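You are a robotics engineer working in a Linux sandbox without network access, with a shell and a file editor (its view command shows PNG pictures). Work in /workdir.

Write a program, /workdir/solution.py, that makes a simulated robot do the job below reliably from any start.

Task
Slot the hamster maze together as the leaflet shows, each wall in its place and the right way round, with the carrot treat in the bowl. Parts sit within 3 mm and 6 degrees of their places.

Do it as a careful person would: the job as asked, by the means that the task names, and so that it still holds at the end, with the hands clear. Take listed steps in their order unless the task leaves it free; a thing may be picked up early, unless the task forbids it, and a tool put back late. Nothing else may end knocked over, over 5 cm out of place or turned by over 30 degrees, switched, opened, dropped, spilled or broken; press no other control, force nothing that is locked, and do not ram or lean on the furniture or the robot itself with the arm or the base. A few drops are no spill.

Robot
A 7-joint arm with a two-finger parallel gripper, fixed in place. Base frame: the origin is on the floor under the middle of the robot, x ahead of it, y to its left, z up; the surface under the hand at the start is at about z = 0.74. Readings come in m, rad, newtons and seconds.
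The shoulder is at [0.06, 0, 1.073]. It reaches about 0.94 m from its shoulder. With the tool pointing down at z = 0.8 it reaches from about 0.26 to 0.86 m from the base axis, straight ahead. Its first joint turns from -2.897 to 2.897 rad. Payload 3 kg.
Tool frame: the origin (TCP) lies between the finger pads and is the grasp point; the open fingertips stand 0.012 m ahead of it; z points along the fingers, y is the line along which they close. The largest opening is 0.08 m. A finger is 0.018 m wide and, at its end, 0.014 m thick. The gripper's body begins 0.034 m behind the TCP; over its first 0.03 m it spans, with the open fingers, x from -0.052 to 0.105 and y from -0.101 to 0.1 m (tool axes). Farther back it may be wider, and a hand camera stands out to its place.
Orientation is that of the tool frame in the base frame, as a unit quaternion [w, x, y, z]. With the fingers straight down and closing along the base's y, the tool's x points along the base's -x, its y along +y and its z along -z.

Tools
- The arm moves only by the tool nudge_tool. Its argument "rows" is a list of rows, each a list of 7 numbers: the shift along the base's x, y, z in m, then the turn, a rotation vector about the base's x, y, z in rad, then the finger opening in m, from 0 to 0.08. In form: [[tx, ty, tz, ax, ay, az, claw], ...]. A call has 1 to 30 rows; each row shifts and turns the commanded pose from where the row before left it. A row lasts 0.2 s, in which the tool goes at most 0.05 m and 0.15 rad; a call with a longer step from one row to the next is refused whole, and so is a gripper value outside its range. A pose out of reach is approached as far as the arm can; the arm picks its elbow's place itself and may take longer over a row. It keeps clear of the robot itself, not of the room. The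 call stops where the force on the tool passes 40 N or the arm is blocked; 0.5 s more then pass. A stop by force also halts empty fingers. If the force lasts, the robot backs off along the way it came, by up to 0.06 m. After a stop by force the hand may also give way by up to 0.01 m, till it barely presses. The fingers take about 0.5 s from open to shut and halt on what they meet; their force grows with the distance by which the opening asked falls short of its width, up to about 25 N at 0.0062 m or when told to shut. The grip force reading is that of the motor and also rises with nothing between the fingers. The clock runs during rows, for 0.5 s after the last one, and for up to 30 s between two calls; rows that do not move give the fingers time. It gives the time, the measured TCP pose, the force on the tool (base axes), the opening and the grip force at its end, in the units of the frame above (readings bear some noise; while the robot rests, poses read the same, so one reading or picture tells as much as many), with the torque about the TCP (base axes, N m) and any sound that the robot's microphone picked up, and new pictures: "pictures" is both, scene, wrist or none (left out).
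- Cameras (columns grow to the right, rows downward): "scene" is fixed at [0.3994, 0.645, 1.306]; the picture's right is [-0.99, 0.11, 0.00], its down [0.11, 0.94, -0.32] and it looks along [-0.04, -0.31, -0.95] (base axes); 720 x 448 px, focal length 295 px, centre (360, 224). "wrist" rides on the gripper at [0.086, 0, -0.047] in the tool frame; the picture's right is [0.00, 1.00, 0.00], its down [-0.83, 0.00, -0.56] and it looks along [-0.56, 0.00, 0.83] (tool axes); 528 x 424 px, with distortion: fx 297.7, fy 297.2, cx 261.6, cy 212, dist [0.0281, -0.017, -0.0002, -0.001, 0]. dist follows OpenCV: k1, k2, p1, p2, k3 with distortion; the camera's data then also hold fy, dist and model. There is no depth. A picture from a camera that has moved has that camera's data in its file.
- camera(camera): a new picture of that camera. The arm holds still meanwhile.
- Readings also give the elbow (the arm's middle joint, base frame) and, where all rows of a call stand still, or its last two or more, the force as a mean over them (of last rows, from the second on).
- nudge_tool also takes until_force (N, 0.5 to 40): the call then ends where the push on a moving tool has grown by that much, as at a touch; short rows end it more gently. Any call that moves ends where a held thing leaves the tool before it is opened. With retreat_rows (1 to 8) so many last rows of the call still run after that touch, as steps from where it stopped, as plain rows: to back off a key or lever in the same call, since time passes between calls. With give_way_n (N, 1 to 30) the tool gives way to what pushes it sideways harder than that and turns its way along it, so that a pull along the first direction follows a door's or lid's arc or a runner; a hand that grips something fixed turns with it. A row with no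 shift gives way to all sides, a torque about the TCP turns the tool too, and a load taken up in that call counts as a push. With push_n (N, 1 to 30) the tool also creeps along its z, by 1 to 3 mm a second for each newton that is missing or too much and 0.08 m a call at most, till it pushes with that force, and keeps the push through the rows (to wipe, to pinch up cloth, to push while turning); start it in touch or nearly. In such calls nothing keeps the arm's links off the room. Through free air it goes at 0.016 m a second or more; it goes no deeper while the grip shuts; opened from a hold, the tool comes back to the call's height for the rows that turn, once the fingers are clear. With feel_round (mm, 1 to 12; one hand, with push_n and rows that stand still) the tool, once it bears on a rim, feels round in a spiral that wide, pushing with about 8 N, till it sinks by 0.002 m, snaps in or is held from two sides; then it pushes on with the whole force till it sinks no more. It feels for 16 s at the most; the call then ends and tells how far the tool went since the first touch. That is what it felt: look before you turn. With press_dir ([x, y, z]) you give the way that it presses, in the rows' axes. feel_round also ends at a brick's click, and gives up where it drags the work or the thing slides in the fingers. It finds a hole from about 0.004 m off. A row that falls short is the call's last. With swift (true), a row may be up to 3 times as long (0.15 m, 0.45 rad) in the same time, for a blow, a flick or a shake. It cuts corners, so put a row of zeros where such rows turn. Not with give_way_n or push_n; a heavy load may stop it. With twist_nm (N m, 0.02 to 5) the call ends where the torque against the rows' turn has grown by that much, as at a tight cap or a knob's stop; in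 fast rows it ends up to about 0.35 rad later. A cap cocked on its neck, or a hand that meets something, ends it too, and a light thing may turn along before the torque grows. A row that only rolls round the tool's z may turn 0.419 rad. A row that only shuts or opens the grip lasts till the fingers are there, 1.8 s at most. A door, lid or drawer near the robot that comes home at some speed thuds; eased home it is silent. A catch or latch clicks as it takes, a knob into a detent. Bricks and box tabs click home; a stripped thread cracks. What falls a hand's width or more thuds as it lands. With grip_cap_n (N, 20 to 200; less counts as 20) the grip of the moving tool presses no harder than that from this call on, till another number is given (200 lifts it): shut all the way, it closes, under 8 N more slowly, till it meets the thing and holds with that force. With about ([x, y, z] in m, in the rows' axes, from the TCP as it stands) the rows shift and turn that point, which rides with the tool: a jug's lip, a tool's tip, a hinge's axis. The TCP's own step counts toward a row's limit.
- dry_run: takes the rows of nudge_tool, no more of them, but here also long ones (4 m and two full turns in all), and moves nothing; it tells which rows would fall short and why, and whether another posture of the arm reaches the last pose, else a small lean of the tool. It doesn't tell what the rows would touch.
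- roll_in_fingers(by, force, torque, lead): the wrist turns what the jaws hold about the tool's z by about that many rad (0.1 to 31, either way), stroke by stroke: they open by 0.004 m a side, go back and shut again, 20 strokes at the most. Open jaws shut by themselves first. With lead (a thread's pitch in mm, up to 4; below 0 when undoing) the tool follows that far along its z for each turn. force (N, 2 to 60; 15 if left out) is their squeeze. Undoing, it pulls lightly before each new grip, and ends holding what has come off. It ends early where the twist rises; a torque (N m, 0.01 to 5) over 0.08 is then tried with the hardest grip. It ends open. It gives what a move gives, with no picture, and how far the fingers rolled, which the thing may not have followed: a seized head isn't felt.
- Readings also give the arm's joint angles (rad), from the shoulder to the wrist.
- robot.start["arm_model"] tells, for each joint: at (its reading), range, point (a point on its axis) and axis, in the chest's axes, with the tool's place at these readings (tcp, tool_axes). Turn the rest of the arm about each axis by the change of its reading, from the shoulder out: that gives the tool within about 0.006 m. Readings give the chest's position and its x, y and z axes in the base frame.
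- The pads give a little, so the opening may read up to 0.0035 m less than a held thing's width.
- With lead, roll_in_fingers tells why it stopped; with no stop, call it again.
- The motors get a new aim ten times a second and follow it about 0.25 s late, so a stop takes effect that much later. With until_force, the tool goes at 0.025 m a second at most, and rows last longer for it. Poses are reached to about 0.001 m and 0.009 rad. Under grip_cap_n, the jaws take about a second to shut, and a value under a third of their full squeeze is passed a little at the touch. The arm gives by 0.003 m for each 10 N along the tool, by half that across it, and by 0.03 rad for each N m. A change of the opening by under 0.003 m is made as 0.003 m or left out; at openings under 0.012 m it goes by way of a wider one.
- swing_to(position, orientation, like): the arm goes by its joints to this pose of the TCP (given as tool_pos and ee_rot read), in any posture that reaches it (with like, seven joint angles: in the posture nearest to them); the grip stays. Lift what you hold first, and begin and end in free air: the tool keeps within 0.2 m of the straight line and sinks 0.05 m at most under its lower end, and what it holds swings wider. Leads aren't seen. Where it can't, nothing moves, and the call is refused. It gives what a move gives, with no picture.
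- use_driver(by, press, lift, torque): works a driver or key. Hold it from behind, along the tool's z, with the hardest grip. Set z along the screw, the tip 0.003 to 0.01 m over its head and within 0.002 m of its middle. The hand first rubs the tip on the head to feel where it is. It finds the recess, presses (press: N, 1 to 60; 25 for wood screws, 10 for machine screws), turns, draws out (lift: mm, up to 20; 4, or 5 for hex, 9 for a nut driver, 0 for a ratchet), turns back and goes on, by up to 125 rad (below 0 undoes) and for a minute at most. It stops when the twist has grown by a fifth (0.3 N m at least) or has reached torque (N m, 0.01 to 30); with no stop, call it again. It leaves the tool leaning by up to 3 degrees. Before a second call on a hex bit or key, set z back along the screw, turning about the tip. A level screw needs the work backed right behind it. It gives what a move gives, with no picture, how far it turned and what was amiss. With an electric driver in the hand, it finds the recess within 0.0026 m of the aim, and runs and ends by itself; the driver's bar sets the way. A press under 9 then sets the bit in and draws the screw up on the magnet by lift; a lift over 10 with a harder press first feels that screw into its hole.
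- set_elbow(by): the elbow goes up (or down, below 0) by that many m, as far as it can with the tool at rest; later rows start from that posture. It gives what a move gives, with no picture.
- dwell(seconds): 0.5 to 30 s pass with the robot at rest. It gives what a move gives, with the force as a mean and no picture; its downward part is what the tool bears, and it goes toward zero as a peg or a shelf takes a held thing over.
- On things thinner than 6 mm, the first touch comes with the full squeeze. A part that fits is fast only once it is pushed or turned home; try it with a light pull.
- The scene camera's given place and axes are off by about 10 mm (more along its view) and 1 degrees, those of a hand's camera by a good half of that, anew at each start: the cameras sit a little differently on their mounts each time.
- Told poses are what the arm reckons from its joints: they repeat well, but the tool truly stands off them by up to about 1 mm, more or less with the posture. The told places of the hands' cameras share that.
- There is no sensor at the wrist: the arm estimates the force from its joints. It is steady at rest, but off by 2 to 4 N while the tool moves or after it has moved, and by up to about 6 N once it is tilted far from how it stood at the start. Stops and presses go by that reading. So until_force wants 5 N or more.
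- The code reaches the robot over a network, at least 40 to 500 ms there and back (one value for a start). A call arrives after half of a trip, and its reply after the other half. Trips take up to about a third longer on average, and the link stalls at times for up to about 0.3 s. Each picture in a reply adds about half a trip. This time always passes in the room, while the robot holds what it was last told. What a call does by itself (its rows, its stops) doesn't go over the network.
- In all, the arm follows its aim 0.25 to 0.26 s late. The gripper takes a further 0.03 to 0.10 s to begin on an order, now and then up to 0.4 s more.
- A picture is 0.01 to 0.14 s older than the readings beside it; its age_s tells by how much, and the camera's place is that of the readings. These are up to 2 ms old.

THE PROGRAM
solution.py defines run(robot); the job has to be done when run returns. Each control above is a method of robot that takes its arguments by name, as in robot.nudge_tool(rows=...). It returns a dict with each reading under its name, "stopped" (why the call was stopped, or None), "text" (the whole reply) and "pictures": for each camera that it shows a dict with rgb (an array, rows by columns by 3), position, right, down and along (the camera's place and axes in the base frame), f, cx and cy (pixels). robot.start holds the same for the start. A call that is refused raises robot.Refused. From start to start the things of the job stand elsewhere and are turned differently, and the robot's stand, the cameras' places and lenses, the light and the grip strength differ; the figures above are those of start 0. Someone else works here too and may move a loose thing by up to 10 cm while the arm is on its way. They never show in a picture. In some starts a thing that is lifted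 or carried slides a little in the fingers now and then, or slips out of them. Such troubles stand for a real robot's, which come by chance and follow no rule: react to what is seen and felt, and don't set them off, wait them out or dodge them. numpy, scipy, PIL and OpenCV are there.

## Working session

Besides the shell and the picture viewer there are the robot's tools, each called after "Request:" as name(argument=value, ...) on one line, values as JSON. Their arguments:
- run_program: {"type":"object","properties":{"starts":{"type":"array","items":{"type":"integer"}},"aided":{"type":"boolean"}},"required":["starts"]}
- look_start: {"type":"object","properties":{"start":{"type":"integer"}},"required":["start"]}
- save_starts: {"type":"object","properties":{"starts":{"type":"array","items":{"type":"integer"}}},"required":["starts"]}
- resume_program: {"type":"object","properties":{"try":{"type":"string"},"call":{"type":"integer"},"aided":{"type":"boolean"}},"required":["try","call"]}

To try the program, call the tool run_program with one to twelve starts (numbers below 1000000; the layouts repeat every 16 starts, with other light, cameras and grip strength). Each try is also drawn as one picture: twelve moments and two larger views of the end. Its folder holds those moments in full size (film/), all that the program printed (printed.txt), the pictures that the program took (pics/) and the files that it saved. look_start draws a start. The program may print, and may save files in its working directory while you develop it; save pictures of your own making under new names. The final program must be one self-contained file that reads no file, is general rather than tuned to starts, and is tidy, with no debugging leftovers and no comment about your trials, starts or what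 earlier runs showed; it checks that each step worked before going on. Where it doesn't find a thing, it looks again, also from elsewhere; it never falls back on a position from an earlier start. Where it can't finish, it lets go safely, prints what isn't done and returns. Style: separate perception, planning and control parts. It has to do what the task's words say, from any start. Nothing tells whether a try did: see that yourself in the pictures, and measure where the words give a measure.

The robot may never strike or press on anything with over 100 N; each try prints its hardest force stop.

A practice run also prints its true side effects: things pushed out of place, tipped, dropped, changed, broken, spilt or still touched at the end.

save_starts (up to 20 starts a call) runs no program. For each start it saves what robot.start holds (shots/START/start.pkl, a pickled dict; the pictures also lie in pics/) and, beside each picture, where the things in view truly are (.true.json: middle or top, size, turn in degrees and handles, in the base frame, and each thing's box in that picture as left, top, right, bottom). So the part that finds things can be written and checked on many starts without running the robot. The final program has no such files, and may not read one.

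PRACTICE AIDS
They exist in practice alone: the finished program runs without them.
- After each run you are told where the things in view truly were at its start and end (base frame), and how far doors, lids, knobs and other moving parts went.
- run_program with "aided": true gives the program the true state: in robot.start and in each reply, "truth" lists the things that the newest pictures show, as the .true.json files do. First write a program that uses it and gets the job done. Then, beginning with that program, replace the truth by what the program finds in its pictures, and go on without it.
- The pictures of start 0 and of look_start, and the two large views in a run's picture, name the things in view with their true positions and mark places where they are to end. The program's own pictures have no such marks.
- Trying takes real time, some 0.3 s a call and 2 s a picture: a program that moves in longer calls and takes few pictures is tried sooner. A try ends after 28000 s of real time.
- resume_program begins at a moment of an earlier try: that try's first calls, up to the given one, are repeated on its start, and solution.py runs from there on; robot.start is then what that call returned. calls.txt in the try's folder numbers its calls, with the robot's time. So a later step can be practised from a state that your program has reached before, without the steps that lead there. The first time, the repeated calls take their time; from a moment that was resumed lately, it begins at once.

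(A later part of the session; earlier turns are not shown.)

View /workdir/runs/079_start285/film.png

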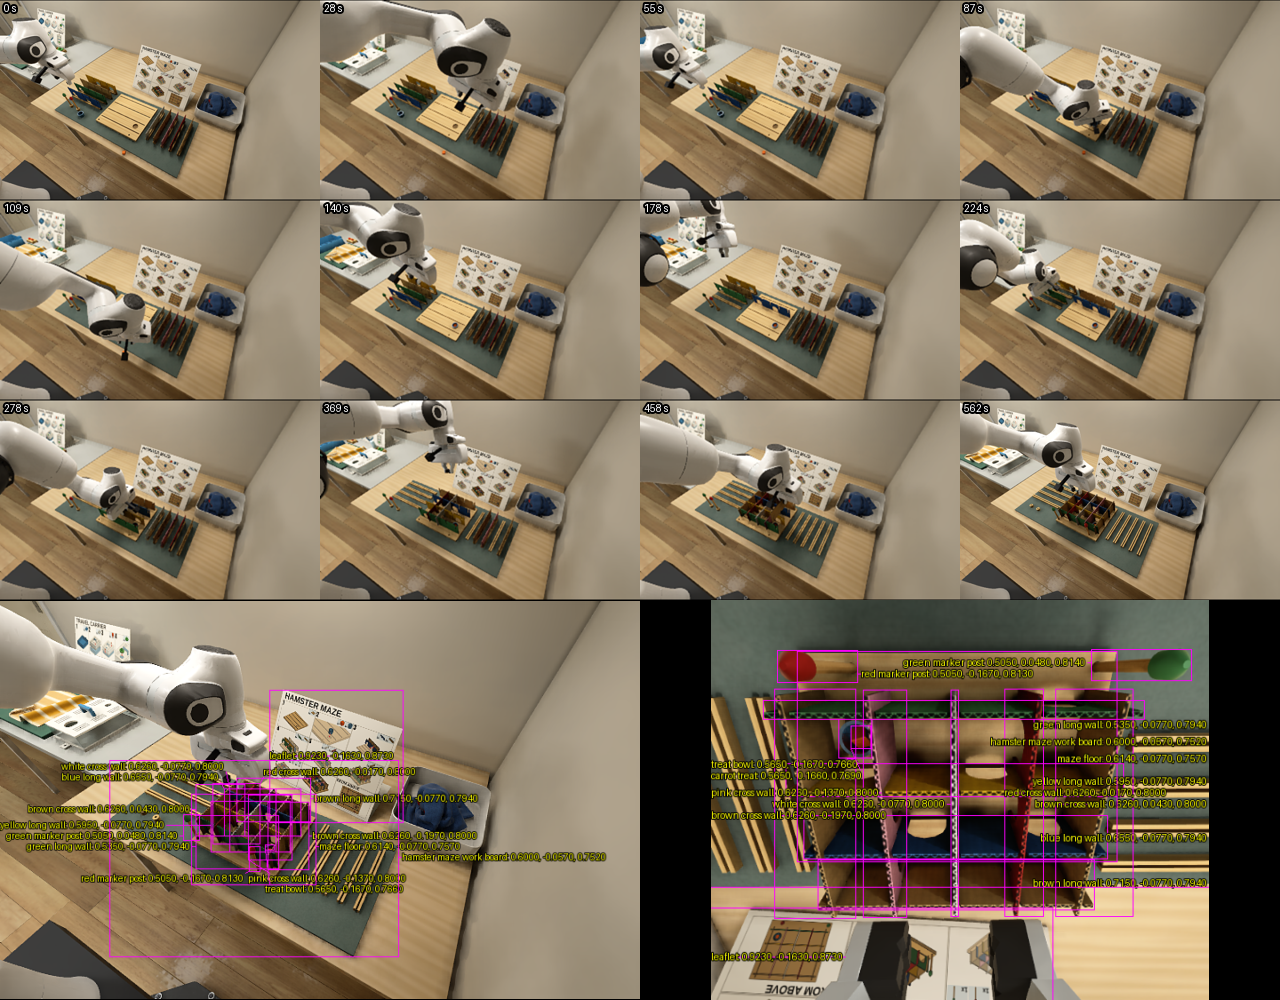

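View /workdir/runs/079_start279/film.png

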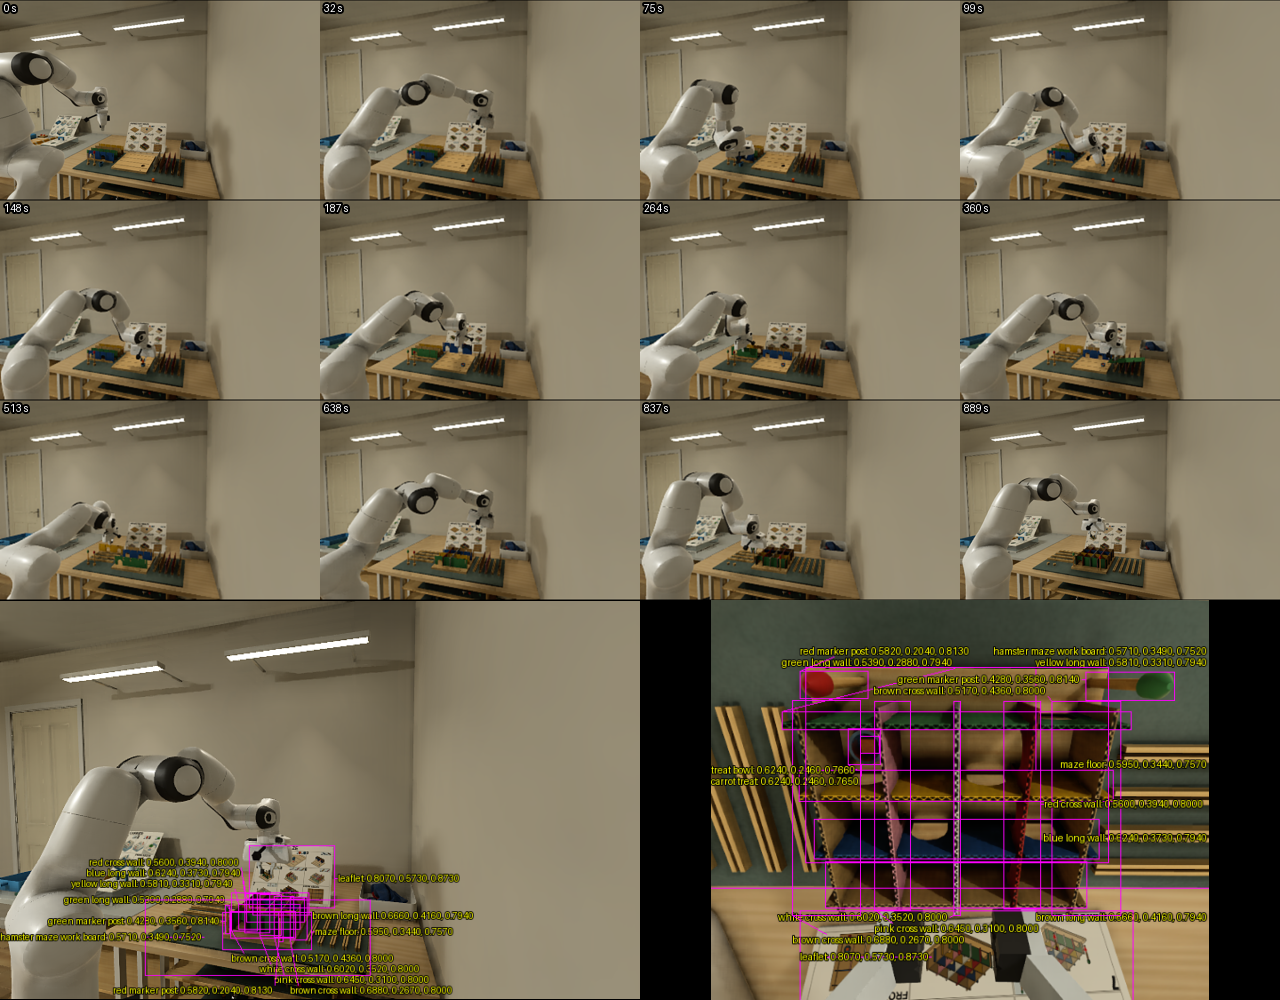

